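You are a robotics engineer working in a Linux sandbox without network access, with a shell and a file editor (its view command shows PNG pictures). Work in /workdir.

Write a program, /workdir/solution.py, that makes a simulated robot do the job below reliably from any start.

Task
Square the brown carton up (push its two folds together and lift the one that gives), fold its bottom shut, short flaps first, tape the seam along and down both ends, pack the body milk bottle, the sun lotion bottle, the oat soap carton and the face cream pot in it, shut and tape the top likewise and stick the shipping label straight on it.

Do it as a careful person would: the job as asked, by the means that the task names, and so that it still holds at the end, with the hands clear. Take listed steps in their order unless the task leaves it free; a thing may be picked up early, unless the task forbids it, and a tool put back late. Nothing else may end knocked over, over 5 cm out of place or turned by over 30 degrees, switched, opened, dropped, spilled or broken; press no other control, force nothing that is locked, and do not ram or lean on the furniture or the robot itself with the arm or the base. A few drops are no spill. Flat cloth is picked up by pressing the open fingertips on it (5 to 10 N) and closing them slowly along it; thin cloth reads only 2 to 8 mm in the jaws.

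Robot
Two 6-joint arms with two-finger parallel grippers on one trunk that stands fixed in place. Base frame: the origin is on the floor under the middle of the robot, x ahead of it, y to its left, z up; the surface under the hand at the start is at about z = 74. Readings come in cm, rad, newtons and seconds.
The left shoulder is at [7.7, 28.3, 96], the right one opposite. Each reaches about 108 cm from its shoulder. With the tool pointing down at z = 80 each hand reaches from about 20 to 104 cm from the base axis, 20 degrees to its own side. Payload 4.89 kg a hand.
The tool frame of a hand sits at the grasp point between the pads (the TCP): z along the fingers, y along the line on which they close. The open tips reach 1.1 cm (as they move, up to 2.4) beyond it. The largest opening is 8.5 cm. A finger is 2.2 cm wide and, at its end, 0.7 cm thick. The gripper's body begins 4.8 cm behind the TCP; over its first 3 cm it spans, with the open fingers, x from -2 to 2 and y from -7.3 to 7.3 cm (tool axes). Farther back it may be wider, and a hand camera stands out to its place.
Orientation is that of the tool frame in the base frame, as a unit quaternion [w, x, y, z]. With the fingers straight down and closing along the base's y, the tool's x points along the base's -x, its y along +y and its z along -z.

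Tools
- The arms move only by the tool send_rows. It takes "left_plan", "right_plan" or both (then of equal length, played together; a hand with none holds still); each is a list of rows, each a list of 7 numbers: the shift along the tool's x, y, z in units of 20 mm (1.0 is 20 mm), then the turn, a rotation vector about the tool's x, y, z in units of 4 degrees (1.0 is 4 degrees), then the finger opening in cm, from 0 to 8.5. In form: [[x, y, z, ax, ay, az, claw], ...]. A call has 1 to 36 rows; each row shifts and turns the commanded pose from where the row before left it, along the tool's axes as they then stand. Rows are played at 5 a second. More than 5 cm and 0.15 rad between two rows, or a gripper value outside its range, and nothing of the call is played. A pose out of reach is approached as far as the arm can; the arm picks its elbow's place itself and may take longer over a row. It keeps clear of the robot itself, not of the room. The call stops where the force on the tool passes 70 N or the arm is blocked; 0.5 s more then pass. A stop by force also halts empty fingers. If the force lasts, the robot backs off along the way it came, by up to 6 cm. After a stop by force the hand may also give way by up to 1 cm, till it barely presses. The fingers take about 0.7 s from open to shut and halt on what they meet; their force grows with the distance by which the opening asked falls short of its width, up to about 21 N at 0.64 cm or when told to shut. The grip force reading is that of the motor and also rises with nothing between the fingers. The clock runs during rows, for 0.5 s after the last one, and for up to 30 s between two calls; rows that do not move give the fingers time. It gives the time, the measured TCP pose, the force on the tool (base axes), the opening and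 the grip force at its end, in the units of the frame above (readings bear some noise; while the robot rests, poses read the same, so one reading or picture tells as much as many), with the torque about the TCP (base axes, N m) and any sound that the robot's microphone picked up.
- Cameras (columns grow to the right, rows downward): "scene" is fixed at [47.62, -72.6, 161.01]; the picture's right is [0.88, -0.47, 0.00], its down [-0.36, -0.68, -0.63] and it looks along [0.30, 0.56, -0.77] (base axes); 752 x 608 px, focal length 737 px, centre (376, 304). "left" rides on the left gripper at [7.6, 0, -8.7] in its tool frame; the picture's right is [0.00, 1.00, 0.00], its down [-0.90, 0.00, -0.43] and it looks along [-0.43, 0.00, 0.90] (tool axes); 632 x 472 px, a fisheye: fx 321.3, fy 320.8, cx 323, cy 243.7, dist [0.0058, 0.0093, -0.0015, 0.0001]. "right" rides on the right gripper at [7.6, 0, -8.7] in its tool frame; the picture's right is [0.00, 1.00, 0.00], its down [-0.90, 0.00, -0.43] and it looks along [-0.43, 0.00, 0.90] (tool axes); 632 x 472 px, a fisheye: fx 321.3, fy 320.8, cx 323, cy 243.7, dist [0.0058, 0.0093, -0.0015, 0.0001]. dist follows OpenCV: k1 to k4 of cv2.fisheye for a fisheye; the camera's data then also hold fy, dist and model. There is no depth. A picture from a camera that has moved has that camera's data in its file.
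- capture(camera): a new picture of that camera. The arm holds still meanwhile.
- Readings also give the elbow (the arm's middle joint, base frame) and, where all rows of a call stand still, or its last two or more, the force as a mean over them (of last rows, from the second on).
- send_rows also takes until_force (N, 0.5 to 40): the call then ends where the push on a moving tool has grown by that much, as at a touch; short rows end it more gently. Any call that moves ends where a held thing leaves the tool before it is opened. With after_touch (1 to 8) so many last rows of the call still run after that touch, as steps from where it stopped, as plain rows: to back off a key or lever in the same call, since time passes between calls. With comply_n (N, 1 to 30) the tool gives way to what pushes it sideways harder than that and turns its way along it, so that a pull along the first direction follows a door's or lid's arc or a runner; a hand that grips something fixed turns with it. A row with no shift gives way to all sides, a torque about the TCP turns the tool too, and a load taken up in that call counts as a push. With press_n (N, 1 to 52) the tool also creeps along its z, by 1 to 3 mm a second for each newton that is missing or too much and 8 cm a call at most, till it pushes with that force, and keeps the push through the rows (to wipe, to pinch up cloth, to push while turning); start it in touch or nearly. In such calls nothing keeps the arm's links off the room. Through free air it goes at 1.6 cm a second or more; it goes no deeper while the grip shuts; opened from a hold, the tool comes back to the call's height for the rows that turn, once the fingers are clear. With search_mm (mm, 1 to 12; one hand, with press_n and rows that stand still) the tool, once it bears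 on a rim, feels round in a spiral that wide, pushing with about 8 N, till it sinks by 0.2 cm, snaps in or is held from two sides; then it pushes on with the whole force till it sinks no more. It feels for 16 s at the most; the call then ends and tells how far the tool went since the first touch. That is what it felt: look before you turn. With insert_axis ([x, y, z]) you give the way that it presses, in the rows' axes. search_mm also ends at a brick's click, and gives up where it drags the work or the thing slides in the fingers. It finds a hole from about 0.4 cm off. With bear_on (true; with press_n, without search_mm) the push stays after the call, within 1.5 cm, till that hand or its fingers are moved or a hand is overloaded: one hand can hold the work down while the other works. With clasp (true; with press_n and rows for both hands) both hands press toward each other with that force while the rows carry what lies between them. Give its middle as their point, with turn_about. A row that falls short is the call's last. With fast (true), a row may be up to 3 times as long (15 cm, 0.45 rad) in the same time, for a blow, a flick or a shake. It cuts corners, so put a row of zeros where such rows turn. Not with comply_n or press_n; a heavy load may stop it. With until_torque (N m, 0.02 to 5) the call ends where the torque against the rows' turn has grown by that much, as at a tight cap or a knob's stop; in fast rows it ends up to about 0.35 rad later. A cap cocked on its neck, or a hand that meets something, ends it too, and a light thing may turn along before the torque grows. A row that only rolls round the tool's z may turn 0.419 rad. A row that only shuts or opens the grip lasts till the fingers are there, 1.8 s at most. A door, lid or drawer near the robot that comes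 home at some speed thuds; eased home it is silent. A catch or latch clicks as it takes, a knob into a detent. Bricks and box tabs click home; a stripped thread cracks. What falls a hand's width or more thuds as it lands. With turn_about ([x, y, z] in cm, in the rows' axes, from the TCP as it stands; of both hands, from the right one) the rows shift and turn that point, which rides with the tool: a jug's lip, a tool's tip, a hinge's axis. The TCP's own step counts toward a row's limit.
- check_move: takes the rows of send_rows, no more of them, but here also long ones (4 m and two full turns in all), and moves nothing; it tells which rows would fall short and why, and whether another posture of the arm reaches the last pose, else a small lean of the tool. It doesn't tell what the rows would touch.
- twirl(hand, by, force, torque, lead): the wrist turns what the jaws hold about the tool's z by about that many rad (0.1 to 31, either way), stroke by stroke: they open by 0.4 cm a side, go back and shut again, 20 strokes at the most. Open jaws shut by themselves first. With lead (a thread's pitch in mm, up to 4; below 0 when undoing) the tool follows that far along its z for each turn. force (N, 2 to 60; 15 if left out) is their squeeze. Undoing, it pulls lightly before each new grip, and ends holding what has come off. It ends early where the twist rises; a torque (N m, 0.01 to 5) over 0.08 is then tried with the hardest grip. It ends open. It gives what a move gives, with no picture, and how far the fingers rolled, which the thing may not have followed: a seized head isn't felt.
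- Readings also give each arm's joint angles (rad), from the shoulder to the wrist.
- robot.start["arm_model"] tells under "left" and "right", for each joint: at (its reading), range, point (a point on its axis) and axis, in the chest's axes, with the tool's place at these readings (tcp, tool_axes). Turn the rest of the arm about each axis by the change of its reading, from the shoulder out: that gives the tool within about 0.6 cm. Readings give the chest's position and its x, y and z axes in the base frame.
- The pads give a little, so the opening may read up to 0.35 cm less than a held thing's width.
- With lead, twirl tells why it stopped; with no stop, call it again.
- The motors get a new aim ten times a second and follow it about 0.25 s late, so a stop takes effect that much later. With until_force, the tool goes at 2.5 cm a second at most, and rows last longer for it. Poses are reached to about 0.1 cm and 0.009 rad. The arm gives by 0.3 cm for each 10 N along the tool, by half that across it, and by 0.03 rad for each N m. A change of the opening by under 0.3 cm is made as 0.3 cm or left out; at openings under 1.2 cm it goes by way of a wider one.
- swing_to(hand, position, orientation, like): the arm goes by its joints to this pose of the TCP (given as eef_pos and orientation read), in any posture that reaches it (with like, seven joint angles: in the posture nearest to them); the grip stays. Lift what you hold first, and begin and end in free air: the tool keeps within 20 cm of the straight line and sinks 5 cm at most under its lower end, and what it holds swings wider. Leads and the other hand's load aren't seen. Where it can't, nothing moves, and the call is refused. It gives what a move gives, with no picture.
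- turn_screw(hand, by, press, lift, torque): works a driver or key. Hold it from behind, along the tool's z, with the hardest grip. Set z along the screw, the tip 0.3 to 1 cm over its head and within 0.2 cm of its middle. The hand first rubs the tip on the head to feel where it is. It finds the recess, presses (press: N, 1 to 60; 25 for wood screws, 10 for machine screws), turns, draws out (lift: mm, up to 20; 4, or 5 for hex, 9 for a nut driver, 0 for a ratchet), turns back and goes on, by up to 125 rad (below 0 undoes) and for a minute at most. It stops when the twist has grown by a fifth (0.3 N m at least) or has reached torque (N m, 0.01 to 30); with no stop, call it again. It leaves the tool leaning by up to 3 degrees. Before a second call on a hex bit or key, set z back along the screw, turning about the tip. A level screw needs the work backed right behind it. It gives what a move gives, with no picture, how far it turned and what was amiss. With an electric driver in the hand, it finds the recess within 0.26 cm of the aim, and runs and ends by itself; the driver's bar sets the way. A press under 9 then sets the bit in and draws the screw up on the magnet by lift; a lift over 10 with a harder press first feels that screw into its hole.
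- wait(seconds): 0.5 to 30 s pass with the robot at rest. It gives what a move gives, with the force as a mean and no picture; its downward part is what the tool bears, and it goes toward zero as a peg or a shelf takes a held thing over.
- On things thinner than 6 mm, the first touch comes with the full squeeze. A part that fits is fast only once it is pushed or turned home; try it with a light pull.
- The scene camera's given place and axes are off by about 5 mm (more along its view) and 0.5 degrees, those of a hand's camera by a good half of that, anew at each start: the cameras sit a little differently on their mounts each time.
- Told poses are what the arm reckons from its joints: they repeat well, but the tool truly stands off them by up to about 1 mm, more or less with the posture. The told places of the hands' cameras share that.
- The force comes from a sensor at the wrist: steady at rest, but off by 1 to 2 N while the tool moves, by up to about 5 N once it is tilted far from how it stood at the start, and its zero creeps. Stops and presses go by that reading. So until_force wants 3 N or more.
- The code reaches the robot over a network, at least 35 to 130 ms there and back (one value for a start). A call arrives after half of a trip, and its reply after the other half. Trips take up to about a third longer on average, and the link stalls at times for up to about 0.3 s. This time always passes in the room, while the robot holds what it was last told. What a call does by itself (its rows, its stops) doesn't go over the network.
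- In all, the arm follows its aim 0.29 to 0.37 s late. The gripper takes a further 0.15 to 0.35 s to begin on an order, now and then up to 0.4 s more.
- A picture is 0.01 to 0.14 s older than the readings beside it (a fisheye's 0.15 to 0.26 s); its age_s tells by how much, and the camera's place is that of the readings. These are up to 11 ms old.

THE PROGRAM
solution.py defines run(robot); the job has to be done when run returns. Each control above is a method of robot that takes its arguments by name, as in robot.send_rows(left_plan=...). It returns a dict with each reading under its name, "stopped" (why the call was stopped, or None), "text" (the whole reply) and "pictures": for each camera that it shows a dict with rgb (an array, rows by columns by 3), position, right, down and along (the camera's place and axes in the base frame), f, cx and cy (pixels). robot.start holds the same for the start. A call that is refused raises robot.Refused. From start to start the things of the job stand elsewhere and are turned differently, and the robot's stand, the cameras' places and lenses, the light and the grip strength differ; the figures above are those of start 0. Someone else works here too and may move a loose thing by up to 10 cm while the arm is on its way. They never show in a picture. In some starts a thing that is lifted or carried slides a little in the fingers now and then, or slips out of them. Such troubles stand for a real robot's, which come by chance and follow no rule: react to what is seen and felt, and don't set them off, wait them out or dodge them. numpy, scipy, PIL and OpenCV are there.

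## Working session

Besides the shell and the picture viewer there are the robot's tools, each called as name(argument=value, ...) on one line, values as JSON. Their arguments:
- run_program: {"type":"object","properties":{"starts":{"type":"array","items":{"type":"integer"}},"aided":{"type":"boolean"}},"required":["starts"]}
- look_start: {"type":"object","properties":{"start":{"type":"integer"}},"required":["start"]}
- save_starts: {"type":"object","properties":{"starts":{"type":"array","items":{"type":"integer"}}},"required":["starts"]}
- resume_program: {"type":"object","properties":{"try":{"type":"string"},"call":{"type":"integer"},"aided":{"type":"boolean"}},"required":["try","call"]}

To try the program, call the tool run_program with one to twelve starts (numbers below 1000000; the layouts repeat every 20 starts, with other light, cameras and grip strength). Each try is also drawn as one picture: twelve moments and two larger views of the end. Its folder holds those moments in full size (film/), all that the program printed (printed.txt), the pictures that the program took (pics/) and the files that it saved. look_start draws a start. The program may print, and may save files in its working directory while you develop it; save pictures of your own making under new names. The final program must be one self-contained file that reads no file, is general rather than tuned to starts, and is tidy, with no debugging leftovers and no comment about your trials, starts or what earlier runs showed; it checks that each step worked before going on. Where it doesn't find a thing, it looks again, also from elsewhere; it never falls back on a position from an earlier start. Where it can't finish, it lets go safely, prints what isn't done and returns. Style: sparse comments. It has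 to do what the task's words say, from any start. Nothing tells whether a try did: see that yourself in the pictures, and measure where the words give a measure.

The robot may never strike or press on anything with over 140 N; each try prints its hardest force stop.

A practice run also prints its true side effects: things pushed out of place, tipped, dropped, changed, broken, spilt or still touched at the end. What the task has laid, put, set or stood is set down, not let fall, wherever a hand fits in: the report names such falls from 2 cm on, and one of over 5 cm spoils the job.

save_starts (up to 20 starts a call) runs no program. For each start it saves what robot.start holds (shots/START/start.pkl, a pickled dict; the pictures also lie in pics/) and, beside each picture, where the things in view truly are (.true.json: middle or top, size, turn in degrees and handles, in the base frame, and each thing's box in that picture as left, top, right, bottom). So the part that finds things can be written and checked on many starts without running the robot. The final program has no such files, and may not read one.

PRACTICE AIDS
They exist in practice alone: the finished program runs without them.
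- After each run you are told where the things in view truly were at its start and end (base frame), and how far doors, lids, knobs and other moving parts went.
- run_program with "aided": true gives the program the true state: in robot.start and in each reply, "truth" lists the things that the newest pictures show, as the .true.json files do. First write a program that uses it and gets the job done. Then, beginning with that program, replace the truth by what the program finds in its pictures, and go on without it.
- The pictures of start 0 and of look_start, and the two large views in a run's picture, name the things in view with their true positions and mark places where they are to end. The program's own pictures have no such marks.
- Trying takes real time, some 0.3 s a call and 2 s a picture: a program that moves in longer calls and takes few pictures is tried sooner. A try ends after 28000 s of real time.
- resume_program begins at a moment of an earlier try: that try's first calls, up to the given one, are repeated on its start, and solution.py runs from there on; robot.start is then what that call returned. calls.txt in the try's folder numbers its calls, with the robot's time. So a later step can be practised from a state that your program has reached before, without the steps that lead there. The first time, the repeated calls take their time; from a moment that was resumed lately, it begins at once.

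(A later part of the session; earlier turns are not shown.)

```bash
cd /workdir; cat src/c_arms.py src/d_plan.py
```

```text
# ---- Moving. A hand's pose is (position, tool axes, opening); None keeps a part as it is.

def down(yaw=0.0):
    """Fingers straight down; at yaw 0 the camera is on the robot's side."""
    return frame(-Z, -heading(yaw))


def leaning(out, lean):
    """The camera is on the side `out`, and the wrist leans that way."""
    return frame(-Z * cosd(lean) - out * sind(lean), out)


def tips_at(point, axes, gap, x=0.0, y=0.0):
    """The pose that brings a place on the fingertips' end plane to the point."""
    reach = np.interp(gap, [0, 2, 4, 6, 7.5, 8.5], [2.45, 2.42, 2.22, 1.87, 1.47, 1.12])
    return point - axes @ vec(x, y, reach), axes, gap


def touching(point, normal, axes, gap):
    """The pose in which the fingertips just touch a surface at the point."""
    return tips_at(point + normal * (1.1 * abs(normal @ axes[:, 0]) + (gap / 2 + 0.7) * abs(normal @ axes[:, 1])),
                   axes, gap)


def shifted(pose, by):
    return pose[0] + by, pose[1], pose[2]


def opened(pose, gap):
    return pose[0], pose[1], gap


def rotvec(start, end):
    return Rotation.from_matrix(start.T @ end).as_rotvec()


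def halfway(hand, start, end):
    """Tool axes midway, going round the way that the wrist's range allows."""
    middle = -45 if hand == "left" else 45
    spin = wrap(bearing(-end[:, 0]) - middle) - wrap(bearing(-start[:, 0]) - middle)
    return turn(Z, spin / 2) @ start @ Rotation.from_rotvec(rotvec(start, turn(Z, -spin) @ end) / 2).as_matrix()


class Arms:
    """Both arms with their cameras, moved by poses in the base frame."""

    def __init__(self, robot):
        self.robot, self.state = robot, robot.start
        self.aim = {hand: (*self.measured(hand), WIDE) for hand in HANDS}
        self.holding, self.heard = set(), ""
        self.mount, self.white = {}, {}

    def read(self, hand, what):
        return np.array(self.state[f"{hand}_{what}"], float)

    def measured(self, hand):
        w, x, y, z = self.read(hand, "orientation")
        return self.read(hand, "eef_pos"), Rotation.from_quat([x, y, z, w]).as_matrix()

    def force(self, hand):
        return self.read(hand, "mean force" if f"{hand}_mean force" in self.state else "contact_force")

    def calibrate(self):
        for hand in HANDS:
            view = View(self.state["pictures"][hand])
            self.white[hand], self.mount[hand] = view.white, mount_error(view, *self.measured(hand))
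        return [self.view(hand, self.state) for hand in HANDS]

    def view(self, hand, reply):
        return View(reply["pictures"][hand], self.measured(hand)[1] @ self.mount[hand], self.white[hand])

    def look(self, *hands):
        self.wait()
        for hand in hands:
            if norm(self.force(hand)) < 6:
                self.settle(hand)
        return [self.view(hand, self.robot.capture(camera=hand)) for hand in hands]

    def wait(self, seconds=0.5):
        self.state = self.robot.wait(seconds=seconds)

    def settle(self, hand, pressing=False):
        """Takes the aim from the readings; a hand that presses stands short of its aim."""
        position, axes = self.measured(hand)
        force = self.force(hand)
        self.aim[hand] = (position - force / 25 * (pressing and norm(force) > 6), axes, self.aim[hand][2])

    def split(self, paths, step):
        """Per hand the poses, one to a row, that lead along its path. A hand that holds something stays shut."""
        poses = {hand: [self.aim[hand]] for hand in paths}
        for goals in zip(*paths.values()):
            legs = {}
            for hand, goal in zip(paths, goals):
                start = poses[hand][-1]
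                position, axes, gap = (old if new is None else new for old, new in zip(start, goal))
                legs[hand] = (start, position - start[0], rotvec(start[1], axes), gap * (hand not in self.holding))
            count = max(1, *(math.ceil(max(norm(way) / step, norm(spin) / 0.12) - 1e-3)
                             for _, way, spin, _ in legs.values()))
            for hand, (start, way, spin, gap) in legs.items():
                poses[hand] += [(start[0] + way * t, start[1] @ Rotation.from_rotvec(spin * t).as_matrix(), gap)
                                for t in np.arange(1, count + 1) / count]
        return {hand: poses[hand][1:] for hand in paths}

    def move(self, paths, step=3.0, **options):
        """Takes each hand along its poses, in step with the other. False if a touch ended the move early."""
        while any(paths.values()):
            poses = self.split(paths, step)
            total = len(next(iter(poses.values())))
            count = math.ceil(total / math.ceil(total / 36))
            plans = {f"{hand}_plan": [[*map(float, a[1].T @ (b[0] - a[0]) / 2),
                                       *map(float, np.degrees(rotvec(a[1], b[1])) / 4), float(b[2])]
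                                      for a, b in zip([self.aim[hand], *poses[hand]], poses[hand][:count])]
                     for hand in poses}
            self.state = self.robot.send_rows(**plans, **options)
            self.heard += str(self.state.get("heard") or "")
            stop = self.state["stopped"] or ""
            row = re.search(r"row (\d+)", stop)
            count = min(count, int(row.group(1))) if row else count
            for hand in poses:
                self.aim[hand] = poses[hand][count - 1]
                if stop or any(key.startswith(f"{hand} hand out of reach") for key in self.state):
                    self.settle(hand, pressing="left the tool" not in stop)
            if "as much as was asked" in stop:
                return False
            if "left the tool" in stop:
                for hand in list(self.holding):
                    self.check_hold(hand)
                count -= 1
            else:
                expect(not stop, stop)
            paths = {hand: poses[hand][count:] for hand in poses}
        return True

    def one(self, hand, *poses, **options):
        return self.move({hand: poses}, **options)

    def both(self, *pairs, **options):
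        return self.move(dict(zip(HANDS, zip(*pairs))), **options)

    def travel(self, height, **goals):
        """Up to that height over the table at least, across, and down to the goals."""
        paths = {}
        for hand, goal in goals.items():
            start = self.aim[hand]
            first, last = (pose[0] + Z * max(0.0, TABLE + height - pose[0][2]) for pose in (start, goal))
            paths[hand] = [(first, None, None), ((first + last) / 2, halfway(hand, start[1], goal[1]), goal[2]),
                           (last, goal[1], None), goal]
        self.move(paths, step=4.0)

    def grip(self, hand, gap):
        self.one(hand, (None, None, gap), (None, None, gap))

    def grasp(self, hand, width):
        self.grip(hand, 0.0)
        self.wait()
        expect(abs(self.read(hand, "finger_gap") - width) < 0.6, "the fingers closed on something else, or on nothing")
        self.holding.add(hand)

    def check_hold(self, hand):
        self.wait()
        if self.read(hand, "finger_gap") < 1.0:
            self.holding.discard(hand)
            raise Failed("the thing slipped out of the fingers")

    def release(self, hand, gap):
        self.holding.discard(hand)
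        self.grip(hand, gap)


# ---- Making room: the flat carton is slid to where both hands fit at its folds.

def room_round(tray, gun, far):
    """A function that tells how far points are from the tray, the gun and a line across the table."""
    blocked = np.zeros((280, 400), np.uint8)
    for points in (placed(THINGS["tray"].solids[0], tray), placed(THINGS["tape gun"].solids[1], gun),
                   placed(np.vstack([drum(5.4, [0]), drum(1.5, [0], -GUN_ROLL[0], -GUN_ROLL[1])]), gun)):
        cv2.fillConvexPoly(blocked, cv2.convexHull((2 * points[:, 1::-1] + (200, 0)).round().astype(np.int32)), 1)
    blocked[round(2 * far):] = 1
    distance = (ndimage.distance_transform_edt(1 - blocked) - ndimage.distance_transform_edt(blocked)) / 2
    return lambda xs, ys: distance[np.clip(np.rint(2 * xs), 0, 279).astype(int),
                                   np.clip(np.rint(2 * ys) + 200, 0, 399).astype(int)]


def outline(xs, ys):
    corners = block(xs, ys, [0])[[0, 1, 3, 2]]
    return np.vstack([np.linspace(a, b, math.ceil(norm(b - a) / 2), endpoint=False)
                      for a, b in zip(corners, np.roll(corners, 1, axis=0))])


def slide_route(flat, room, edge):
    """The cheapest way to a pose in which the carton can be squared; empty if it lies well already."""
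    yaw = wrap(flat[2] + 90) - 90
    spans = (np.arange(-32, 17), np.arange(-18, 19),
             5 * np.arange(round(min(0, -90 - yaw) / 5) - 4, round(max(0, -90 - yaw) / 5) + 5))
    poses = np.stack(np.meshgrid(*spans, indexing="ij"), -1) + vec(flat[0], flat[1], yaw)
    xs, ys, yaws = np.moveaxis(poses, -1, 0)
    start = tuple(int(np.argmin(abs(span))) for span in spans)

    def clearance(points):
        turned = [points @ turn(Z, angle).T for angle in yaws[0, 0]]
        return np.dstack([room(xs[..., :1] + p[:, 0], ys[..., :1] + p[:, 1]).min(axis=2) for p in turned])

    body = clearance(outline((-18.5, 18.5), (-12.65, 12.65)))
    hands = clearance(np.vstack([outline((-22.2, -18.5), (-3.7, 3.7)), outline((18.5, 25), (-2.2, 2.2))]))
    nearest = max(53, edge + 10)

    def unfit(spare):
        lacks = (20 * (spare - hands), 10 * (spare - body), 10 * (nearest + spare - xs),
                 4 * (xs + spare - min(edge + 27, 76)), 3 * (abs(yaws + 90) + 5 * spare - 15))
        return sum(np.maximum(lack, 0) for lack in lacks)

    toll = 1 + 4 * np.maximum(2 - body, 0) ** 2 + 20 * np.maximum(nearest - 3 - xs, 0)
    nodes = np.arange(toll.size).reshape(toll.shape)
    links = []
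    for way in list(itertools.product((-1, 0, 1), repeat=3))[:13]:
        a, b = (tuple(slice(max(0, s * w), n + min(0, s * w)) for w, n in zip(way, toll.shape)) for s in (1, -1))
        links.append([part.ravel() for part in ((toll[a] + toll[b]) * norm(vec(*way) * (1, 1, 1.5)) / 8,
                                                nodes[a], nodes[b])])
    costs, rows, columns = (np.concatenate(part) for part in zip(*links))
    cost, before = csgraph.dijkstra(sparse.csr_matrix((costs, (rows, columns)), shape=(toll.size,) * 2),
                                    directed=False, indices=nodes[start], return_predecessors=True)
    route = [int(np.argmin(cost + unfit(1.2).ravel()))]
    if unfit(0.0)[start] <= unfit(0.0).flat[route[0]] + 3:
        return []
    while before[route[-1]] >= 0:
        route.append(before[route[-1]])
    return list(poses.reshape(-1, 3)[route[::-1]])
```

```bash
cd /workdir; sed -n 1,320p src/e_job.py
```

```text
# ---- The job.

SEAM_BEARING = 160.0
HIGH_RIM, LOW_RIM = WALL + FLAP, WALL + 0.2
GUN_GRIP = vec(-20.3, 3.45, 0.0)
ROLLER_PUSH = 7.0
# Width, height of the fingertips over the thing's foot, and where in the carton that foot goes.
GOODS = {
    "body milk bottle": (4.6, 0.7, (3.6, -1.2, 0.5)),
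    "sun lotion bottle": (4.6, 0.7, (-3.6, -1.2, 0.5)),
    "oat soap carton": (5.5, 0.7, (0.0, -2.15, 0.4)),
    "face cream pot": (5.4, 1.5, (0.0, -2.15, 3.4)),
}


def clasping(centre, across, half, sweep):
    """Both hands with their fingertips on opposite walls, swung about the line between them."""
    return [tips_at(centre + out * half, turn(across, sweep) @ leaning(out, 30), 5.0, x=-1.1)
            for out in (across, -across)]


def gun_in_hand(sag):
    """Tool axes in the gun's axes: from the handle to the roller, toward the roll, and along the roller."""
    return turn(Y, -30 - sag) @ down()


class Job:
    """The steps of the job. Each begins with a look, so that it can be tried again.

    The standing carton has its middle at c, its seam along d (toward the robot) and n across it (to the left).
    """

    def __init__(self, robot):
        self.arms = Arms(robot)
        self.seen, self.taken_from = {}, {}
        self.edge = self.far = self.place = self.pose = None
        self.rim, self.flaps = HIGH_RIM, np.zeros(4)

    def steps(self):
        packing = [(f"pack the {name}", functools.partial(self.pack, name)) for name in GOODS]
        return [("find the things", self.survey), ("square the carton up", self.square),
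                ("stand it bottom up", self.stand_up), ("turn it to the hands", self.turn_round),
                ("fold the bottom shut", self.shut), ("tape the bottom", self.tape),
                ("tip the carton on its end", self.tip_on_end), ("set it upright", self.set_upright),
                ("spread the top flaps", self.spread), *packing,
                ("fold the top shut", self.shut), ("tape the top", self.tape),
                ("stick the label on", self.label), ("take the hands away", self.overview)]

    def attempt(self, step):
        for tries_left in reversed(range(4)):
            try:
                return step()
            except (Failed, self.arms.robot.Refused) as trouble:
                self.let_go()
                if not tries_left:
                    raise Failed(trouble) from trouble
                print(f"Trying again: {trouble}")

    def let_go(self):
        """Frees and lifts both hands, and puts back what they hold."""
        arms = self.arms
        for hand in HANDS:
            with contextlib.suppress(Failed, arms.robot.Refused):
                position, axes, gap = arms.aim[hand]
                if hand not in arms.holding:
                    arms.grip(hand, min(WIDE, float(arms.read(hand, "finger_gap")) + 1.5))
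                    position = position - 2 * axes[:, 2]
                arms.one(hand, (position, None, None),
                         (vec(*position[:2], max(position[2] + 8 * (hand in arms.holding), TABLE + 32)), None, None))
        for hand in list(arms.holding):
            with contextlib.suppress(Failed, arms.robot.Refused):
                self.put_back(hand)

    def put_back(self, hand):
        pose = self.taken_from[hand]
        self.arms.travel(self.rim + 13, **{hand: shifted(pose, 5 * Z)})
        self.arms.one(hand, shifted(pose, -0.2 * Z), step=0.5, until_force=8)
        self.arms.release(hand, pose[2])
        self.arms.one(hand, shifted(pose, 10 * Z))

    # Looking

    def overview(self, ahead=0.0, aside=22.0):
        x = max(self.edge, 42) + 26 + ahead
        self.arms.travel(34, **{hand: (vec(min(x, 72), y, TABLE + 44), leaning(-X, max(x - 72, 0) - 8), WIDE)
                                for hand, y in zip(HANDS, (aside, -aside))})
        return self.arms.look(*HANDS)

    def search(self, *names):
        """Looks for things from high over the table, from one place after another."""
        missing = list(names)
        for ahead, aside in ((0, 22), (-10, 38), (4, 13)):
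            views = self.overview(ahead, aside)
            for name in list(missing):
                pose = locate(views, name, vec(self.edge + 21, 0), 70, depth=23)
                if pose is not None:
                    self.seen[name] = pose
                    missing.remove(name)
            if not missing:
                return
        raise Failed(f"I can't find the {missing[0]}")

    def find(self, name, hand, axes, offset=(0, 0, 0)):
        """Looks at a thing from above its last known place; searches the table if it has gone from there."""
        for _ in range(2):
            self.arms.travel(self.rim + 13, **{hand: (placed(offset, self.seen[name]) + 27 * Z, axes, WIDE)})
            pose = locate(self.arms.look(hand), name, self.seen[name], 17)
            if pose is not None:
                self.seen[name] = pose
                return pose
            self.search(name)
        raise Failed(f"I can't see the {name} from above")

    def axes(self):
        d = heading(self.pose[2])
        return spot(self.pose), d, np.cross(d, Z)

    def see_carton(self, shape, form=(), spread=(), top=25.0):
        """Fits the carton's pose and the values of its form to pictures from both sides."""
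        form, spread = np.array(form, float), np.array(spread, float)
        for higher in (0, 8):
            c, d, n = self.axes()
            across = max(d, n, key=lambda v: v[1])
            self.arms.travel(top + 8, **{hand: (c + 11 * out + (top + 19 + higher) * Z, leaning(out, 22), WIDE)
                                         for hand, out in zip(HANDS, (across, -across))})
            views = self.arms.look(*HANDS)
            patches = [Patch(view, c + top / 2 * Z, 28, "card tape", 240) for view in views]
            for patch in patches:
                patch.score[ndimage.binary_fill_holes(patch.score > 0.3)] = 1
            values, share = fit(
                patches, lambda v: [placed(points, v) for points in shape(*v[3:])],
                [np.append(self.pose + way, form) for way in itertools.product(*[range(-9, 10, 3)] * 2, (-16, 0, 16))],
                np.append((1, 1, 4), spread / 2), lambda v: np.sum(((v[3:] - form) / spread) ** 2))
            if share > 0.8:
                self.pose = values[:3]
                return values[3:]
        raise Failed("the carton doesn't stand as it should")

    def see_flaps(self):
        top = self.rim + FLAP * max(cosd(angle) for angle in self.flaps)
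        self.flaps = self.see_carton(functools.partial(standing, self.rim), self.flaps, [12] * 4, top)
        return self.axes()

    def survey(self):
        self.edge = table_edge(self.arms.calibrate())
        self.search("flat carton", "tray", "tape gun", "label")
        self.far = max(self.edge + 42, placed(THINGS["flat carton"].solids[0], self.seen["flat carton"])[:, 0].max() + 1)

    # Setting the carton up

    def slide(self, route):
        """Presses two fingertips on the flat carton and takes it along the route."""
        middle = (route[0][2] + route[-1][2]) / 2
        way = heading(90 - middle)
        way = way / max(abs(way[0]) / 16, abs(way[1]) / 10.2)

        def hands(pose, height):
            return [tips_at(placed(side * way, pose) + height * Z, down(pose[2] - middle), 0.0) for side in (1, -1)]

        self.arms.travel(12, **dict(zip(HANDS, hands(route[0], 4))))
        self.arms.both(hands(route[0], 0), step=0.8)
        expect(all(self.arms.force(hand)[2] > 5 for hand in HANDS), "a fingertip missed the carton")
        self.arms.both(*(hands(pose, 0) for pose in route[2:-1:2] + route[-1:]), step=0.7)
        self.arms.both(hands(route[-1], 4), step=1.0)

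    def make_room(self):
        for _ in range(8):
            room = room_round(self.seen["tray"], self.seen["tape gun"], self.far)
            route = slide_route(self.seen["flat carton"], room, self.edge)
            if not route:
                return
            self.slide(list(itertools.takewhile(lambda pose: abs(pose[2] - route[0][2]) < 47, route)))
            self.search("flat carton", "tray", "tape gun")
        raise Failed("the flat carton won't slide to where the hands fit")

    def square(self):
        """The left hand pushes one fold along the table while the right hand lifts the other."""
        arms = self.arms
        self.search("flat carton", "tray", "tape gun")
        self.make_room()
        flat = self.seen["flat carton"]
        aligned = turn(Z, flat[2] + 90)

        def hands(angle, squeeze=0.0, press=0.0):
            fold = 18.5 - 11 * (1 - cosd(min(angle, 90))) + 0.12 * max(0, angle - 108)
            lean = np.clip((angle - 50) * 0.75, 4, 44)
            height = 0.12 + 2.2 * sind(lean)
            face = (CARD - (max(height, CARD * (1 + cosd(angle))) - CARD) * cosd(angle)) / sind(angle)
            left = tips_at(vec(0, fold + face - squeeze, height), leaning(Y, lean), 5.0, x=-1.1)
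            right = tips_at(vec(0, fold - 22 - 15 * cosd(angle) + squeeze, 0.25 + 15 * sind(angle) - press),
                            turn(X, np.interp(angle, [20, 100], [22, 6])) @ down(), 5.0, y=-2.5)
            return [(spot(flat) + aligned @ position, aligned @ axes, gap) for position, axes, gap in (left, right)]

        beside = hands(2, -1.0)
        arms.travel(14, **{hand: shifted(pose, 6 * Z) for hand, pose in zip(HANDS, beside)})
        expect(arms.both(beside, step=0.5, until_force=12), "there is no room beside the folds")
        arms.both(hands(2, 1.2), step=0.5)
        expect(all(norm(arms.force(hand)[:2]) > 15 for hand in HANDS), "the folds aren't between the hands")
        arms.both(hands(5, 1.2), hands(10, 1.1), step=0.4)
        arms.both(hands(15, 0.9), hands(20, 0.6), hands(35, 0.3), step=0.7)
        if not arms.both(*(hands(angle, 0.2, 0.1) for angle in range(40, 71, 10)), step=0.5, until_force=22):
            arms.both(hands(40), hands(20), hands(2), beside, step=1.0)
            raise Failed("the carton doesn't open")
        arms.both(*(hands(angle, 0.1, 0.2) for angle in (80, 90, 100)), hands(108, 0, 0.3), step=1.0)

        # Bent past square, the card springs back to square.
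        position, axes, _ = hands(108)[0]
        out = aligned @ Y
        arms.one("left", (position - 6 * axes[:, 2] + 2 * out, None, None), (position + 14 * (out + Z), None, None))
        arms.one("right", *(hands(angle, 0, 0.15)[1] for angle in (114, 120, 126, 131, 135)), step=0.8)
        arms.wait(3)
        arms.one("right", *(hands(angle, 0, -0.3)[1] for angle in range(130, 79, -10)), hands(80, -1, -4)[1], step=1.2)
        self.pose = vec(*(spot(flat) + out)[:2], bearing(out))
        expect(abs(self.see_carton(tube, [0], [4], 16)[0]) < 4, "the carton sprang back")

    def tip(self, start, across, end, across_end, half, sweep, height):
        """Clasps the carton at a point, lifts that to the height, turns it a quarter over and sets it down."""
        arms = self.arms
        beside = clasping(start, across, half + 2.5, sweep)
        arms.travel(29, **{hand: shifted(pose, 3 * Z) for hand, pose in zip(HANDS, beside)})
        arms.both(beside)
        free = [arms.force(hand) for hand in HANDS]
        arms.both(clasping(start, across, half - 0.45, sweep), step=0.6)
        if min(norm(arms.force(hand) - tare) for hand, tare in zip(HANDS, free)) < 7:
            arms.both(beside)
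            raise Failed("the carton isn't between the hands")
        arms.both(*(clasping(vec(*(start + (end - start) * t)[:2], TABLE + height),
                             unit(across + (across_end - across) * t), half - 0.45, sweep + 90 * t)
                    for t in np.linspace(0, 1, 7)), clasping(end + Z, across_end, half - 0.45, sweep + 90), step=1.4)
        arms.both(clasping(end, across_end, half - 0.45, sweep + 90), step=0.5)
        arms.both(clasping(end, across_end, half + 2.5, sweep + 90), step=0.8)
        arms.both(clasping(end + 6 * Z, across_end, half + 5, sweep + 70),
                  clasping(vec(*end[:2], TABLE + 28), across_end, half + 5, 0))

    def stand_up(self):
        room = room_round(self.seen["tray"], self.seen["tape gun"], 139)
        x = max(59, self.edge + 12)
        self.place = vec(x, max(range(-15, 26), key=lambda y: min(room(x, y), 17.5) - 0.1 * abs(y)))
        self.see_carton(tube, [0], [4], 16)
        c, d, _ = self.axes()
        self.tip(c + HALF_WIDTH * Z, d, spot(self.place, FLAP + WALL / 2), Y, HALF_LENGTH, -45, 16.7)
        self.pose = vec(*self.place, 90)

    def turn_round(self):
        """Takes the standing carton by its short flaps and turns its seam to where both arms reach well."""
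        def hands(pose, height, gap):
            return [(placed(vec(side * 11.2, 0, height), pose), down(pose[2] - 90), gap) for side in (1, -1)]

        goal, held = vec(*self.place, SEAM_BEARING), self.rim + 5.8
        for _ in range(4):
            self.see_flaps()
            if abs(goal[2] - self.pose[2]) < 7 and norm((goal - self.pose)[:2]) < 2.5:
                return
            self.arms.travel(held + 8, **dict(zip(HANDS, hands(self.pose, held + 6, 5.0))))
            expect(self.arms.both(hands(self.pose, held, 5.0), step=0.5, until_force=8), "a flap is in the way")
            self.arms.both(hands(self.pose, held, 0.0), hands(self.pose, held, 0.0))
            self.arms.both(*(hands(pose, held + 1, 0.0) for pose in np.linspace(self.pose, goal, 8)),
                           hands(goal, held, 0.0), step=1.2)
            self.arms.both(hands(goal, held, 5.0), hands(goal, held, 5.0))
            self.arms.both(hands(goal, held + 8, 5.0))
            self.pose = goal.copy()
        raise Failed("the carton won't turn")

    def tip_on_end(self):
        c, _, n = self.see_flaps()
        goal = vec(*self.place, SEAM_BEARING) + 2 * X
        self.tip(c + (FLAP + WALL / 2) * Z, n, spot(goal, HALF_LENGTH), heading(goal[2] - 90), HALF_WIDTH, -60, 17.7)
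        self.pose = goal

    def set_upright(self):
        self.see_carton(on_end, top=2 * HALF_LENGTH)
        c, d, n = self.axes()
        goal = vec(*self.place, SEAM_BEARING) + 2 * X
        self.tip(c + d + HALF_LENGTH * Z, n, spot(goal, 6.4), heading(goal[2] - 90), HALF_WIDTH, -60, 15.9)
        self.pose, self.rim, self.flaps = goal, LOW_RIM, np.zeros(4)

    # Folding

    def on_flaps(self, short, angle, radius, lean, off=0.0, inside=False):
        """Both hands with their fingertips on a pair of flaps that stand at this angle."""
        c, d, n = self.axes()
        way, half, height, gap = (d, HALF_LENGTH, self.rim - 0.4, 0.0) if short else (n, HALF_WIDTH, self.rim, 5.0)
        poses = []
        for out in (way, -way):
            normal = (out * cosd(angle) + Z * sind(angle)) * (-1 if inside else 1)
            point = c + out * (half - CARD / 2) + height * Z + radius * (Z * cosd(angle) - out * sind(angle))
            poses.append(touching(point + normal * (CARD / 2 + off), normal, leaning(out, lean), gap))
        return poses

    def fold_in_turn(self, short, path, lean):
        """The left hand braces the wall while the right folds its flap; then the right holds the carton down."""
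        arms = self.arms
        brace = self.on_flaps(short, 0, -1.0, lean)[0]
        arms.both((self.on_flaps(short, 0, -1.0, lean, 1.5)[0], arms.aim["right"]), (brace, arms.aim["right"]), step=1.0)
        return (arms.one("right", *(poses[1] for poses in path), step=0.5, until_force=20)
                and arms.one("left", self.on_flaps(short, 0, -0.5, lean, 0.8)[0], self.on_flaps(short, 0, 3, lean, 0.8)[0],
                             *(poses[0] for poses in path), step=0.5, until_force=20))

    def fold_short_flaps(self):
        """Creased well past level, they stay down under the long flaps."""
        arms = self.arms

        def at(angle, off=0.0):
            return self.on_flaps(True, angle, 4.6, 8, off)

        arms.travel(self.rim + 13, **dict(zip(HANDS, self.on_flaps(True, 0, 9.5, 0, 2.5))))
        expect(arms.both(self.on_flaps(True, 0, 4.6, 4, 2.5), step=0.5, until_force=8), "a short flap is in the way")
        expect(self.fold_in_turn(True, [at(angle) for angle in range(0, 91, 15)], 14), "a short flap doesn't fold")
        arms.both(at(110), at(130), at(153 if self.rim > LOW_RIM else 150), step=0.5, until_force=14)
        arms.wait(16)
        arms.both(at(110), at(85, 3), step=1.2)
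        arms.both(at(85, 11))

    def fold_long_flaps(self):
        """The fingers keep their height at first: rising, they would lift the carton by its flaps."""
        arms = self.arms
        c, _, n = self.axes()
```

```bash
cd /workdir; sed -n 320,620p src/e_job.py; cat dev/build.sh dev/lg.sh dev/probe.py
```

```text
        def outside(distance, height, lean):
            return [tips_at(c + out * distance + (self.rim + height) * Z, leaning(out, lean), 5.0, x=-1.1)
                    for out in (n, -n)]

        clear = HALF_WIDTH + 2 + FLAP * sind(max(0, -self.flaps[2:].min()))
        arms.travel(self.rim + 13, **dict(zip(HANDS, outside(clear, 9, 10))))
        arms.both(outside(clear, 1.6, 10), step=1.2)
        arms.both(outside(min(clear, 11.5), 2.4, 10), outside(8.4, 2.8, 20), step=0.7)
        path = [self.on_flaps(False, angle, radius, 28) for angle, radius in
                ((15, 3.2), (35, 3.7), (50, 4.5), (65, 5), (80, 5), (90, 5))]
        if not self.fold_in_turn(False, path, 28):
            arms.both(outside(clear, 4, 10), step=1.0)
            raise Failed("the long flaps catch on the short ones")
        arms.both(self.on_flaps(False, 96, 5, 28), step=0.5)
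        arms.wait(8)
        arms.both(*path[4:1:-1], self.on_flaps(False, 30, 5, 28, 3), step=1.2)

    def shut(self):
        self.see_flaps()
        self.fold_short_flaps()
        self.flaps[:2] = 85
        self.see_flaps()
        self.fold_long_flaps()
        self.flaps = vec(90, 90, 48, 48)

    def spread(self):
        """Bends the long flaps outward, so that a hand gets down to the bottom."""
        arms = self.arms
        self.see_flaps()

        def inside(angle, radius=5.0, off=0.0):
            return self.on_flaps(False, angle, radius, 15, off, inside=True)

        arms.travel(self.rim + 13, **dict(zip(HANDS, inside(0, 9.5, 1.6))))
        expect(arms.both(inside(0, 5.5, 1.6), step=0.5, until_force=8), "a long flap is in the way")
        arms.both(*(inside(-angle) for angle in (10, 30, 50, 70, 90, 100, 110)), step=1.0)
        arms.wait(4)
        arms.both(inside(-90), inside(-70), inside(-50), inside(-30, 6, 1), inside(-10, 12, 1), step=1.2)
        self.flaps[2:] = -62
        self.see_flaps()
        expect(self.flaps[2:].max() < -40, "the long flaps sprang back")

    # Taping

    def pressing(self, out, along, across, height, gap, lean=28):
        """The left fingertips over a place on the shut flaps."""
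        c, d, n = self.axes()
        return touching(c + d * along + n * across + (self.rim + CARD / 2 + height) * Z, Z, leaning(out, lean), gap)

    def take_gun(self):
        arms = self.arms
        for _ in range(3):
            gun = self.find("tape gun", "right", down(self.seen["tape gun"][2]), (-6, 0, 0))
            grip = (placed(GUN_GRIP - vec(*GUN_ROLL, -2.9), gun), turn(Z, gun[2]) @ gun_in_hand(0), 5.0)
            arms.travel(12, right=opened(shifted(grip, 7 * Z), WIDE))
            again = locate(arms.look("right"), "tape gun", gun, 14)
            if again is not None and norm((again - gun)[:2]) < 1.5:
                break
        expect(arms.one("right", grip, step=0.5, until_force=8), "the tape gun's handle isn't free")
        self.taken_from["right"] = grip
        arms.grasp("right", 2.2)
        arms.one("right", shifted(grip, (self.rim + 11) * Z), step=1.5)

    def gun_at(self, along, height, tilt, held):
        """The right hand's pose for a place of the roller over the seam; held is the gun's sag and length."""
        c, d, _ = self.axes()
        a, b = -d * sind(tilt) - Z * cosd(tilt), -d * cosd(tilt) + Z * sind(tilt)
        gun = np.column_stack([a, b, np.cross(a, b)])
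        return (c + d * along + (self.rim + CARD / 2 + height) * Z + gun @ vec(-held[1], GUN_GRIP[1], -0.15),
                gun @ gun_in_hand(held[0]), 0.0)

    def see_roller(self, held):
        """Measures how the gun sits in the fingers, from the left camera's view of its roller."""
        view = self.arms.look("left")[0]
        position, axes = self.arms.measured("right")

        def roller(values):
            points = np.vstack([drum(1.3, (-2.4, 2.4)), block([-3], [1.25], (-2.4, 2.4))])
            return [(points - vec(-values[1], GUN_GRIP[1], -0.15)) @ gun_in_hand(values[0]) @ axes.T + position]

        held, share = fit([Patch(view, roller(held)[0].mean(axis=0), 9, "tape orange")], roller,
                          [held + (sag, slide) for sag in range(-12, 13, 2) for slide in range(-2, 3)], (1.0, 0.4))
        expect(share > 0.35 and abs(held[0] - 7) < 14, "the tape gun has turned in the fingers")
        return held

    def lay_tape(self):
        """Rolls the tape up the far wall, along the seam and down the near wall, where it tears off."""
        arms = self.arms
        _, d, n = self.axes()
        held, leg = vec(8.0, 20.3), 6.0 if self.rim > LOW_RIM else 4.5
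        arms.one("right", self.gun_at(-15.5, 9, 0, held))
        for _ in range(3):
            arms.one("right", self.gun_at(-14.5, 2.0, 0, held), step=1.5)
            before, held = held, self.see_roller(held)
            if abs(held - before) @ (0.36, 1) < 0.6:
                break

        def roll(*places, step, shift=(0.0, 0.0)):
            arms.one("right", *(self.gun_at(s + shift[0], z + shift[1], tilt, held) for s, z, tilt in places), step=step)

        def bear(place, way, stiffness):
            """Shifts the roller that way (along, up) till it presses as it should."""
            shift = 0.0
            for _ in range(4):
                roll(place, step=0.4, shift=vec(*way) * shift)
                arms.wait()
                push = (free - arms.force("right")) @ (d * way[0] + Z * way[1])
                if -1.3 < push - ROLLER_PUSH < 2.8:
                    break
                shift = np.clip(shift + (ROLLER_PUSH - push) / stiffness, -1.5, 1.5)
            expect(push > 4, "the roller doesn't bear on the carton")
            return vec(*way) * shift

        roll((-14.5, -leg, 0), step=1.5)
        arms.wait()
        free = arms.force("right")
        shift = bear((-10.9, -leg, 0), (1, 0), 5)
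        roll((-10.9, -leg / 2, 5), (-10.9, -0.3, 12), step=0.6, shift=shift)
        roll((-11.2, 0.7, 15), (-11.2, 1.1, 15), (-10.5, 1.1, 15), step=0.3, shift=shift / 2)
        shift = bear((-9.5, 0.9, 15), (0, -1), 20)
        roll((-4, 0.9, 20), step=0.8, shift=shift)

        # The tape now holds the flaps; the left hand makes way and pins the carton from the side.
        lifted = shifted(arms.aim["left"], 4 * Z)
        arms.one("left", lifted, shifted(lifted, 12 * n), self.pressing(n, -1, 13, 5, 5.0),
                 self.pressing(n, -1, 6, 2.5, 5.0))
        arms.one("left", self.pressing(n, -1, 6, -0.9, 5.0), step=0.6)
        roll((4, 0.8, 35), (10.5, 0.5, 55), step=0.9, shift=shift)
        roll((12.5, 0.5, 58), (13.2, 0, 60), (13.6, -1.5, 60), step=0.6, shift=shift)
        arms.wait()
        free = arms.force("right")
        shift = bear((11.8, -1.5, 60), (-1, 0), 14)
        roll((11.8, -leg, 60), step=0.6, shift=shift)
        roll((14.5, -leg, 60), (16, 2 - leg, 55), (16, 8, 30), step=1.5)
        arms.move({"left": [shifted(arms.aim["left"], 8 * Z + 6 * n)], "right": [shifted(arms.aim["right"], -22 * Y)]})

    def is_taped(self):
        """Whether there is tape on both sides of the whole seam and on both end walls."""
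        c, d, _ = self.axes()
        top = self.rim + CARD / 2
        self.arms.travel(top + 14, left=(c + 11 * d + (top + 14) * Z, leaning(d, 25), WIDE),
                         right=(c - 11 * d + (top + 14) * Z, leaning(heading(self.pose[2] + 145), 25), WIDE))
        views = self.arms.look(*HANDS)
        grids = [sheet((x, x + 7), (y, y + 0.4), top) for x in (-10.5, -3.5, 3.5) for y in (-0.9, 0.5)]
        grids += [sheet((top - 3.2, top - 1), (-0.9, 0.9), x)[..., ::-1] for x in (HALF_LENGTH, -HALF_LENGTH)]
        return all(share_of(views, placed(grid, self.pose), "tape orange") > 0.7 for grid in grids)

    def tape(self):
        arms = self.arms
        _, d, _ = self.see_flaps()
        expect(self.flaps[2:].min() > 25, "the long flaps stand too steep to be held down")
        arms.travel(self.rim + 13, left=self.pressing(d, 8, 0, 6.5, WIDE),
                    right=(placed((-6, 0, 27), self.seen["tape gun"]), down(), WIDE))
        arms.one("left", self.pressing(d, 8, 0, 2, 8.0), self.pressing(d, 8, 0, 0, 7.0),
                 self.pressing(d, 8, 0, -0.8, 7.0), step=0.8)
        expect(7 < arms.force("left")[2] < 35, "the flaps don't lie flat under the fingers")
        self.take_gun()
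        self.lay_tape()
        self.flaps = np.full(4, 90.0)
        self.put_back("right")
        self.see_flaps()
        expect(self.is_taped(), "the tape doesn't cover the seam and both ends")

    # Packing

    def take(self, name):
        """Picks a thing up with the camera on the side away from the carton."""
        arms, n = self.arms, self.axes()[2]
        width, height, _ = GOODS[name]
        self.seen.setdefault(name, self.seen["tray"])

        def grip_at(pose):
            middle = placed(X * (THINGS[name].marks is CAP), pose)
            way = heading(115 + wrap(pose[2] - 115, 180)) if "pot" not in name else n
            return tips_at(middle - 0.6 * way * ("bottle" in name) + (0.4 + height) * Z, leaning(way, 0), width)

        pose = self.find(name, "left", leaning(n, 0))
        for _ in range(4):
            arms.travel(self.rim + 10 if arms.aim["left"][0][2] > TABLE + 15 else 12,
                        left=opened(shifted(grip_at(pose), (5.2 - height) * Z), WIDE))
            before, pose = pose, locate(arms.look("left"), name, pose, 14)
            if pose is None:
                pose = self.find(name, "left", leaning(n, 0))
            elif norm((pose - before)[:2]) < 1.5:
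                break
        self.seen[name] = pose
        grip = opened(grip_at(pose), width + 1.8)
        arms.one("left", shifted(grip, (5.2 - height) * Z), (None, None, None), (None, None, None))
        expect(arms.one("left", grip, step=0.5, until_force=6), f"there is no room beside the {name}")
        self.taken_from["left"] = grip
        arms.grasp("left", width)
        arms.one("left", shifted(grip, 3 * Z), step=1.0)

    def part_bottles(self):
        """Opens the fingers between the bottles, which makes a bed for the soap."""
        c, _, n = self.axes()
        between = tips_at(c - 1.2 * n + 1.7 * Z, leaning(n, 0), 0.0)
        self.arms.travel(self.rim + 13, left=shifted(between, 4 * Z))
        if self.arms.one("left", between, step=0.5, until_force=8):
            self.arms.one("left", *(opened(shifted(between, -0.02 * gap ** 2 * Z), gap) for gap in (2, 4, 6, 7, 8, WIDE, WIDE)))
            self.arms.grip("left", 6.0)
        self.arms.one("left", shifted(opened(between, 6.0), 20 * Z))

    def pack(self, name):
        arms = self.arms
        c, d, n = self.see_flaps()
        width, height, (along, across, floor) = GOODS[name]
        if name == "oat soap carton":
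            self.part_bottles()
        self.take(name)
        goal = tips_at(c + d * along + n * across + (floor + height) * Z, leaning(n, 0), width)
        arms.travel(self.rim + 13, left=shifted(goal, (self.rim + 1.5 - floor) * Z))
        arms.check_hold("left")
        expect(arms.one("left", shifted(goal, 1.2 * Z), step=0.5, until_force=8), f"the {name} doesn't go in")
        arms.one("left", shifted(goal, -0.8 * Z), step=0.25, until_force=4)
        arms.release("left", width + 1.2)
        arms.one("left", (c - 2 * n + 22 * Z, None, None), (None, None, WIDE), step=2.0)
        inside = locate(arms.look("left"), name, goal[0], 8)
        expect(inside is not None, f"I don't see the {name} in the carton")
        self.seen[name] = inside

    # Labelling

    def take_label(self):
        """Pinches the corner that stands out over the feeder, from the right side, and peels the label off."""
        arms = self.arms
        label = self.find("label", "right", down())
        along, inward = heading(label[2]), heading(label[2] + 90)
        axes = frame(inward * cosd(26) - Z * sind(26), -along)

        def corner(depth, height, gap):
            return opened(tips_at(placed((-4.7, depth - 3.8, 7.5 + height), label), axes, 0.0), gap)

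        arms.travel(20, right=corner(-3, 1, 3.0))
        expect(arms.one("right", corner(1.8, 0, 3.0), step=0.5, until_force=6), "the label's corner isn't free")
        arms.one("right", corner(1.8, 0.6, 3.0), corner(1.8, 0.6, 0.0), corner(1.8, 0.6, 0.0))
        arms.one("right", corner(1.8, 5, 0.0), corner(0, 10, 0.0), step=0.5)

    def label(self):
        arms = self.arms
        c, d, n = self.see_flaps()
        top = self.rim + CARD / 2
        watching = self.pressing(n, 0, 2, 10, WIDE)
        arms.travel(top + 14, left=watching)
        self.take_label()

        # The label hangs from the pinch so that its far edge touches first.
        aim = c - 3.4 * n + top * Z
        axes, pinch = frame(n * cosd(20) - Z * sind(20), d), aim + 4.7 * d + (3.8 - 5.8 * cosd(20)) * n

        def holding(back, height, gap=0.0):
            return opened(tips_at(pinch - back * n + height * Z, axes, 0.0), gap)

        def hanging(values):
            outline_ = (block((-5.7, 5.7), (-2.0, 5.8), [0]) - 4.7 * X) @ turn(Z, values[2]).T + vec(*values[:2], 0)
            return [pinch + 4.5 * Z + outline_ @ np.array([d, n * cosd(28) - Z * sind(28), Z])]

        arms.travel(top + 12, right=holding(0, 4.5))
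        values, share = fit([Patch(arms.look("left")[0], aim + 3 * Z, 12, "white")], hanging,
                            list(itertools.product((-1, 0, 1), (-1, 0, 1), range(-20, 21, 5))), (0.4, 0.4, 3))
        expect(share > 0.55, "the label isn't in the fingers")
        axes, pinch = turn(Z, values[2]) @ axes, pinch - d * values[0] - n * values[1]
        arms.one("right", holding(0, 4.5), holding(0, 2.0), step=0.5)
        arms.one("right", holding(0, 2.0, 1.0), holding(0, 2.0, 1.0), holding(0, 1.7, 1.0))
        arms.one("left", self.pressing(n, 0, -1.4, 4, 6.0), self.pressing(n, 0, -2.4, 2, 6.0))
        arms.one("left", self.pressing(n, 0, -2.4, -0.5, 6.0), step=0.4)
        arms.one("right", holding(5, 1.7, 1.0), step=0.5)
        arms.one("right", holding(12, 8, 1.0))
        for across, gap in itertools.product((-1.0, -3.4, -5.8), (8.0, 2.6)):
            above = self.pressing(n, 0, across, 1.5, gap, 8)
            arms.one("left", shifted(arms.aim["left"], 2 * Z), above, above, above, step=1.0)
            arms.one("left", shifted(above, -2 * Z), step=0.4)
        arms.one("left", shifted(arms.aim["left"], 3 * Z), watching)
        stuck, share = fit([Patch(arms.look("left")[0], aim, 12, "white")],
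                           lambda pose: [placed(block((-5.7, 5.7), (-3.8, 3.8), [top]), pose)],
                           [(aim[0], aim[1], self.pose[2])], (0.5, 0.5, 3))
        if share < 0.75 or abs(stuck[2] - self.pose[2]) > 6:
            print("Not done well: the label doesn't lie flat and straight.")


def run(robot):
    job = Job(robot)
    steps = job.steps()
    for done, (_, step) in enumerate(steps):
        try:
            job.attempt(step)
        except Failed as trouble:
            print(f"Stopped because {trouble}. Not done: {'; '.join(name for name, _ in steps[done:-1])}.")
            return
    print("The carton is packed, taped and labelled.")
#!/bin/bash
# usage: build.sh final | dev [stop_after [try step]]
cd /workdir
if [ "$1" = final ]; then cat src/*.py | grep -v '# DEV' > solution.py; exit; fi
n=$(cat src/[a-d]*.py | wc -l)
cat src/*.py dev/probe.py | sed "s/JOB_OFFSET/$n/" > solution.py
[ -n "$2" ] && [ "$2" != - ] && sed -i "s/^STOP_AFTER = None/STOP_AFTER = $2/" solution.py
if [ -n "$3" ]; then d=$(ls -d runs/$3* | head -1); echo "RESUME = '$(cat $d/state_$(printf %02d $4).txt)'" >> solution.py; echo $d; grep "^STEP $4 " $d/log.txt; fi
python3 -c "import ast;ast.parse(open('solution.py').read())"
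d=$(ls -d runs/${R:-}* | tail -1); echo $d
if [ -z "$1" ]; then grep -v '^  #' $d/log.txt | cut -c1-${W:-200}; else sed -n "/^STEP $1 /,/^STEP $(( ${2:-$1} + 1 )) /p" $d/log.txt | cut -c1-${W:-200} | head -${N:-70}; fi


# ================= probe (development only)
import sys, pickle, base64, time, traceback
np.set_printoptions(precision=2, suppress=True, linewidth=250)
RESUME = None
STOP_AFTER = None
_LOG = open('log.txt', 'w')
def log(*a): print(*a, file=_LOG, flush=True)
def f1(v): return '(' + ' '.join('%.1f' % x for x in v) + ')'
def f2(v): return '(' + ' '.join('%.2f' % x for x in v) + ')'
_AB = {'C left wall': 'W', 'C front bottom flap': 'Fb', 'C back bottom flap': 'Bb', 'C left bottom flap': 'Lb', 'C right bottom flap': 'Rb',
       'C front top flap': 'Ft', 'C back top flap': 'Bt', 'C left top flap': 'Lt', 'C right top flap': 'Rt'}
class Probe:
    def __init__(s, robot, calls=0):
        s.r, s.calls, s.start, s.Refused, s.T, s.clock, s.last = robot, calls, robot.start, robot.Refused, {}, 0, {}
        s.take(robot.start)
    def take(s, r):
        if r.get('truth'): s.T = {t['name'].replace('brown carton', 'C'): t for t in r['truth']}
        s.clock = r.get('clock', s.clock); s.last = r
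    def __getattr__(s, k):
        def call(**kw):
            try: r = getattr(s.r, k)(**kw)
            except s.Refused as e:
                log('REFUSED', k, e); raise
            s.calls += 1; s.take(r)
            if r.get('stopped') and 'as much as was asked' not in r['stopped'] or r.get('heard'): log('STOP #%d %.0fs %s of %d rows: %s heard %s' % (s.calls, s.clock, where(), len(kw.get('left_plan') or kw.get('right_plan') or []), r.get('stopped'), r.get('heard')))
            return r
        return call
P = None
def where():
    fr = sys._getframe(2); out = []
    while fr:
        if fr.f_code.co_qualname.startswith('Job.') and fr.f_code.co_name not in ('attempt', '<genexpr>'): out.append('%s:%d' % (fr.f_code.co_name, fr.f_lineno - JOB0))
        fr = fr.f_back
    return out[0] if out else ''
JOB0 = JOB_OFFSET
def carton_truth():
    T = P.T
    if 'C' not in T: return ''
    s = 'C%s%.0f/%.0f' % (f1(T['C']['centre']), T['C']['yaw'], T['C']['tilt'])
    if 'C back wall' in T: s += ' mid' + f2((np.array(T['C']['centre']) + T['C back wall']['centre']) / 2)
    return s + ' ' + ' '.join('%s%.0f' % (a, T[n]['now']) for n, a in _AB.items() if n in T and abs(T[n]['now']) > 1.5)
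def status(A, hands):
    s = A.state
    txt = ' '.join('%s%s F%s g%.1f' % (h[0], f1(A.read(h, 'eef_pos')), f1(A.force(h)), s[h + '_finger_gap']) for h in hands)
    extra = [(str(v)[:90] if k == 'stopped' else k[:40] + ':' + str(v)[:110]) for k, v in s.items() if not k.startswith(('left_', 'right_', 'chest', 'left joints', 'right joints', 'stopped in', 'stops so')) and k not in ('text', 'clock', 'truth', 'pictures', 'taken') and v]
    return '%s %s %s' % (txt, carton_truth(), extra or '')
_move = Arms.move
def move(self, paths, *a, **k):
    try: return _move(self, paths, *a, **k)
    finally: log('  #%d %.0fs %s %s' % (P.calls, P.clock, where(), status(self, list(paths))))
Arms.move = move
_wait = Arms.wait
def wait(self, *a):
    _wait(self, *a); log('  #%d %.0fs %s wait %s' % (P.calls, P.clock, where(), status(self, [h for h in HANDS if norm(self.force(h)) > 3])))
Arms.wait = wait
def true_pose(name, T):
    key = {'flat carton': 'C', 'tray': 'yellow kit tray', 'tape gun': 'red tape gun', 'label': 'shipping label'}.get(name, name)
    if key not in T: return None
    t = T[key]; c = np.array(t['centre']); yaw = t['yaw']
    if name == 'flat carton': c = c + 7.5 * heading(yaw)
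    elif name == 'tape gun': c = c + 3.4 * heading(yaw) + .7 * heading(yaw + 90)
    else: yaw += 90
    if 'bottle' in name: c = c - 1.0 * heading(yaw)
    return vec(c[0], c[1], wrap(yaw))
_locate = locate; SEES = []
def locate(views, name, *a, **k):
    t0 = time.process_time(); p = _locate(views, name, *a, **k); t = true_pose(name, P.T); e = ''
    if p is not None and t is not None:
        e = p - t; e[2] = wrap(e[2], 360 if THINGS[name].marks is not None or 'gun' in name else 180) * ('pot' not in name); e[:2] = turn(Z, -t[2])[:2, :2] @ e[:2]; e = 'err' + f2(e)
    SEES.append((name, a, k, [(v.lens['position'], v.eye - v.lens['position'], v.white) for v in views], t, P.T)); pickle.dump(SEES, open('sees.pkl', 'wb'))
    log('SEE #%d %s %s: %s share %.2f true %s %s (%.1fs)' % (P.calls, where(), name, None if p is None else f1(p), SHARE, None if t is None else f1(t), e, time.process_time() - t0))
    return p
_fit = fit
def fit(patches, solids, *a, **k):
    t0 = time.process_time(); v, share = _fit(patches, solids, *a, **k)
    if sys._getframe(1).f_code.co_name != 'locate':
        log('FIT #%d %s %s share %.2f | %s (%.1fs)' % (P.calls, where(), f2(v), share, carton_truth(), time.process_time() - t0))
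        ims = []
        for p in patches:
            im = cv2.cvtColor(np.clip(128 + 120 * p.score, 0, 255).astype(np.uint8), cv2.COLOR_GRAY2BGR)
            cv2.drawContours(im, cv2.findContours(p.silhouette(solids(v)), cv2.RETR_LIST, cv2.CHAIN_APPROX_NONE)[0], -1, (0, 0, 255)); ims.append(im)
        cv2.imwrite('fit_%03d.png' % P.calls, np.hstack(ims))
    return v, share
_see_roller = Job.see_roller
def see_roller(self, held):
    try: return _see_roller(self, held)
    finally:
        g = P.T.get('red tape gun')
        if g:
            p, R = self.arms.measured('right'); G = R @ gun_in_hand(0).T
            v = G.T @ (np.array(g['centre']) - g['handles'][0]); sag = math.degrees(math.atan2(-v[2], v[0]))
            log('GUN true sag %.1f grip %s' % (sag, f2((G @ turn(Y, sag)).T @ (p - g['handles'][0]) + vec(-23.35, 3.45, 0))))
Job.see_roller = see_roller
_share_of = share_of
def share_of(*a):
    v = _share_of(*a); log('SHARE %s %.2f' % (where(), v)); return v
_expect = expect
def expect(c, m):
    if not c: log('FAILED #%d %s: %s' % (P.calls, where(), m))
    _expect(c, m)
_attempt = Job.attempt
class Halt(Exception): pass
def attempt(self, step):
    self.at = getattr(self, 'at', -1) + 1
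    if RESUME and self.at < self.begin: return
    if STOP_AFTER is not None and self.at > STOP_AFTER: raise Halt
    A = self.arms
    state = ({k: v for k, v in vars(self).items() if k not in ('arms', 'begin')}, {k: v for k, v in vars(A).items() if k not in ('robot', 'state')}, P.calls)
    open('state_%02d.txt' % self.at, 'w').write(base64.b64encode(pickle.dumps(state)).decode())
    log('STEP %d %s: call %d, %.0f s' % (self.at, self.steps()[self.at][0], P.calls, P.clock))
    _attempt(self, step)
Job.attempt = attempt
_init = Job.__init__
def init(self, robot):
    if RESUME:
        j, a, P.calls = pickle.loads(base64.b64decode(RESUME))
        if 'left_eef_pos' not in robot.start: robot.start = robot.wait(seconds=0.5)
    _init(self, robot)
    if RESUME:
        vars(self).update(j); vars(self.arms).update(a); self.begin, self.at = j['at'], -1
Job.__init__ = init
_run = run
def run(robot):
    global P
    P = Probe(robot)
    try: _run(P)
    except Halt: pass
    except Exception:
        log(traceback.format_exc()); print(traceback.format_exc()[-600:])
    log('END call %d, %.0f s' % (P.calls, P.clock))
```

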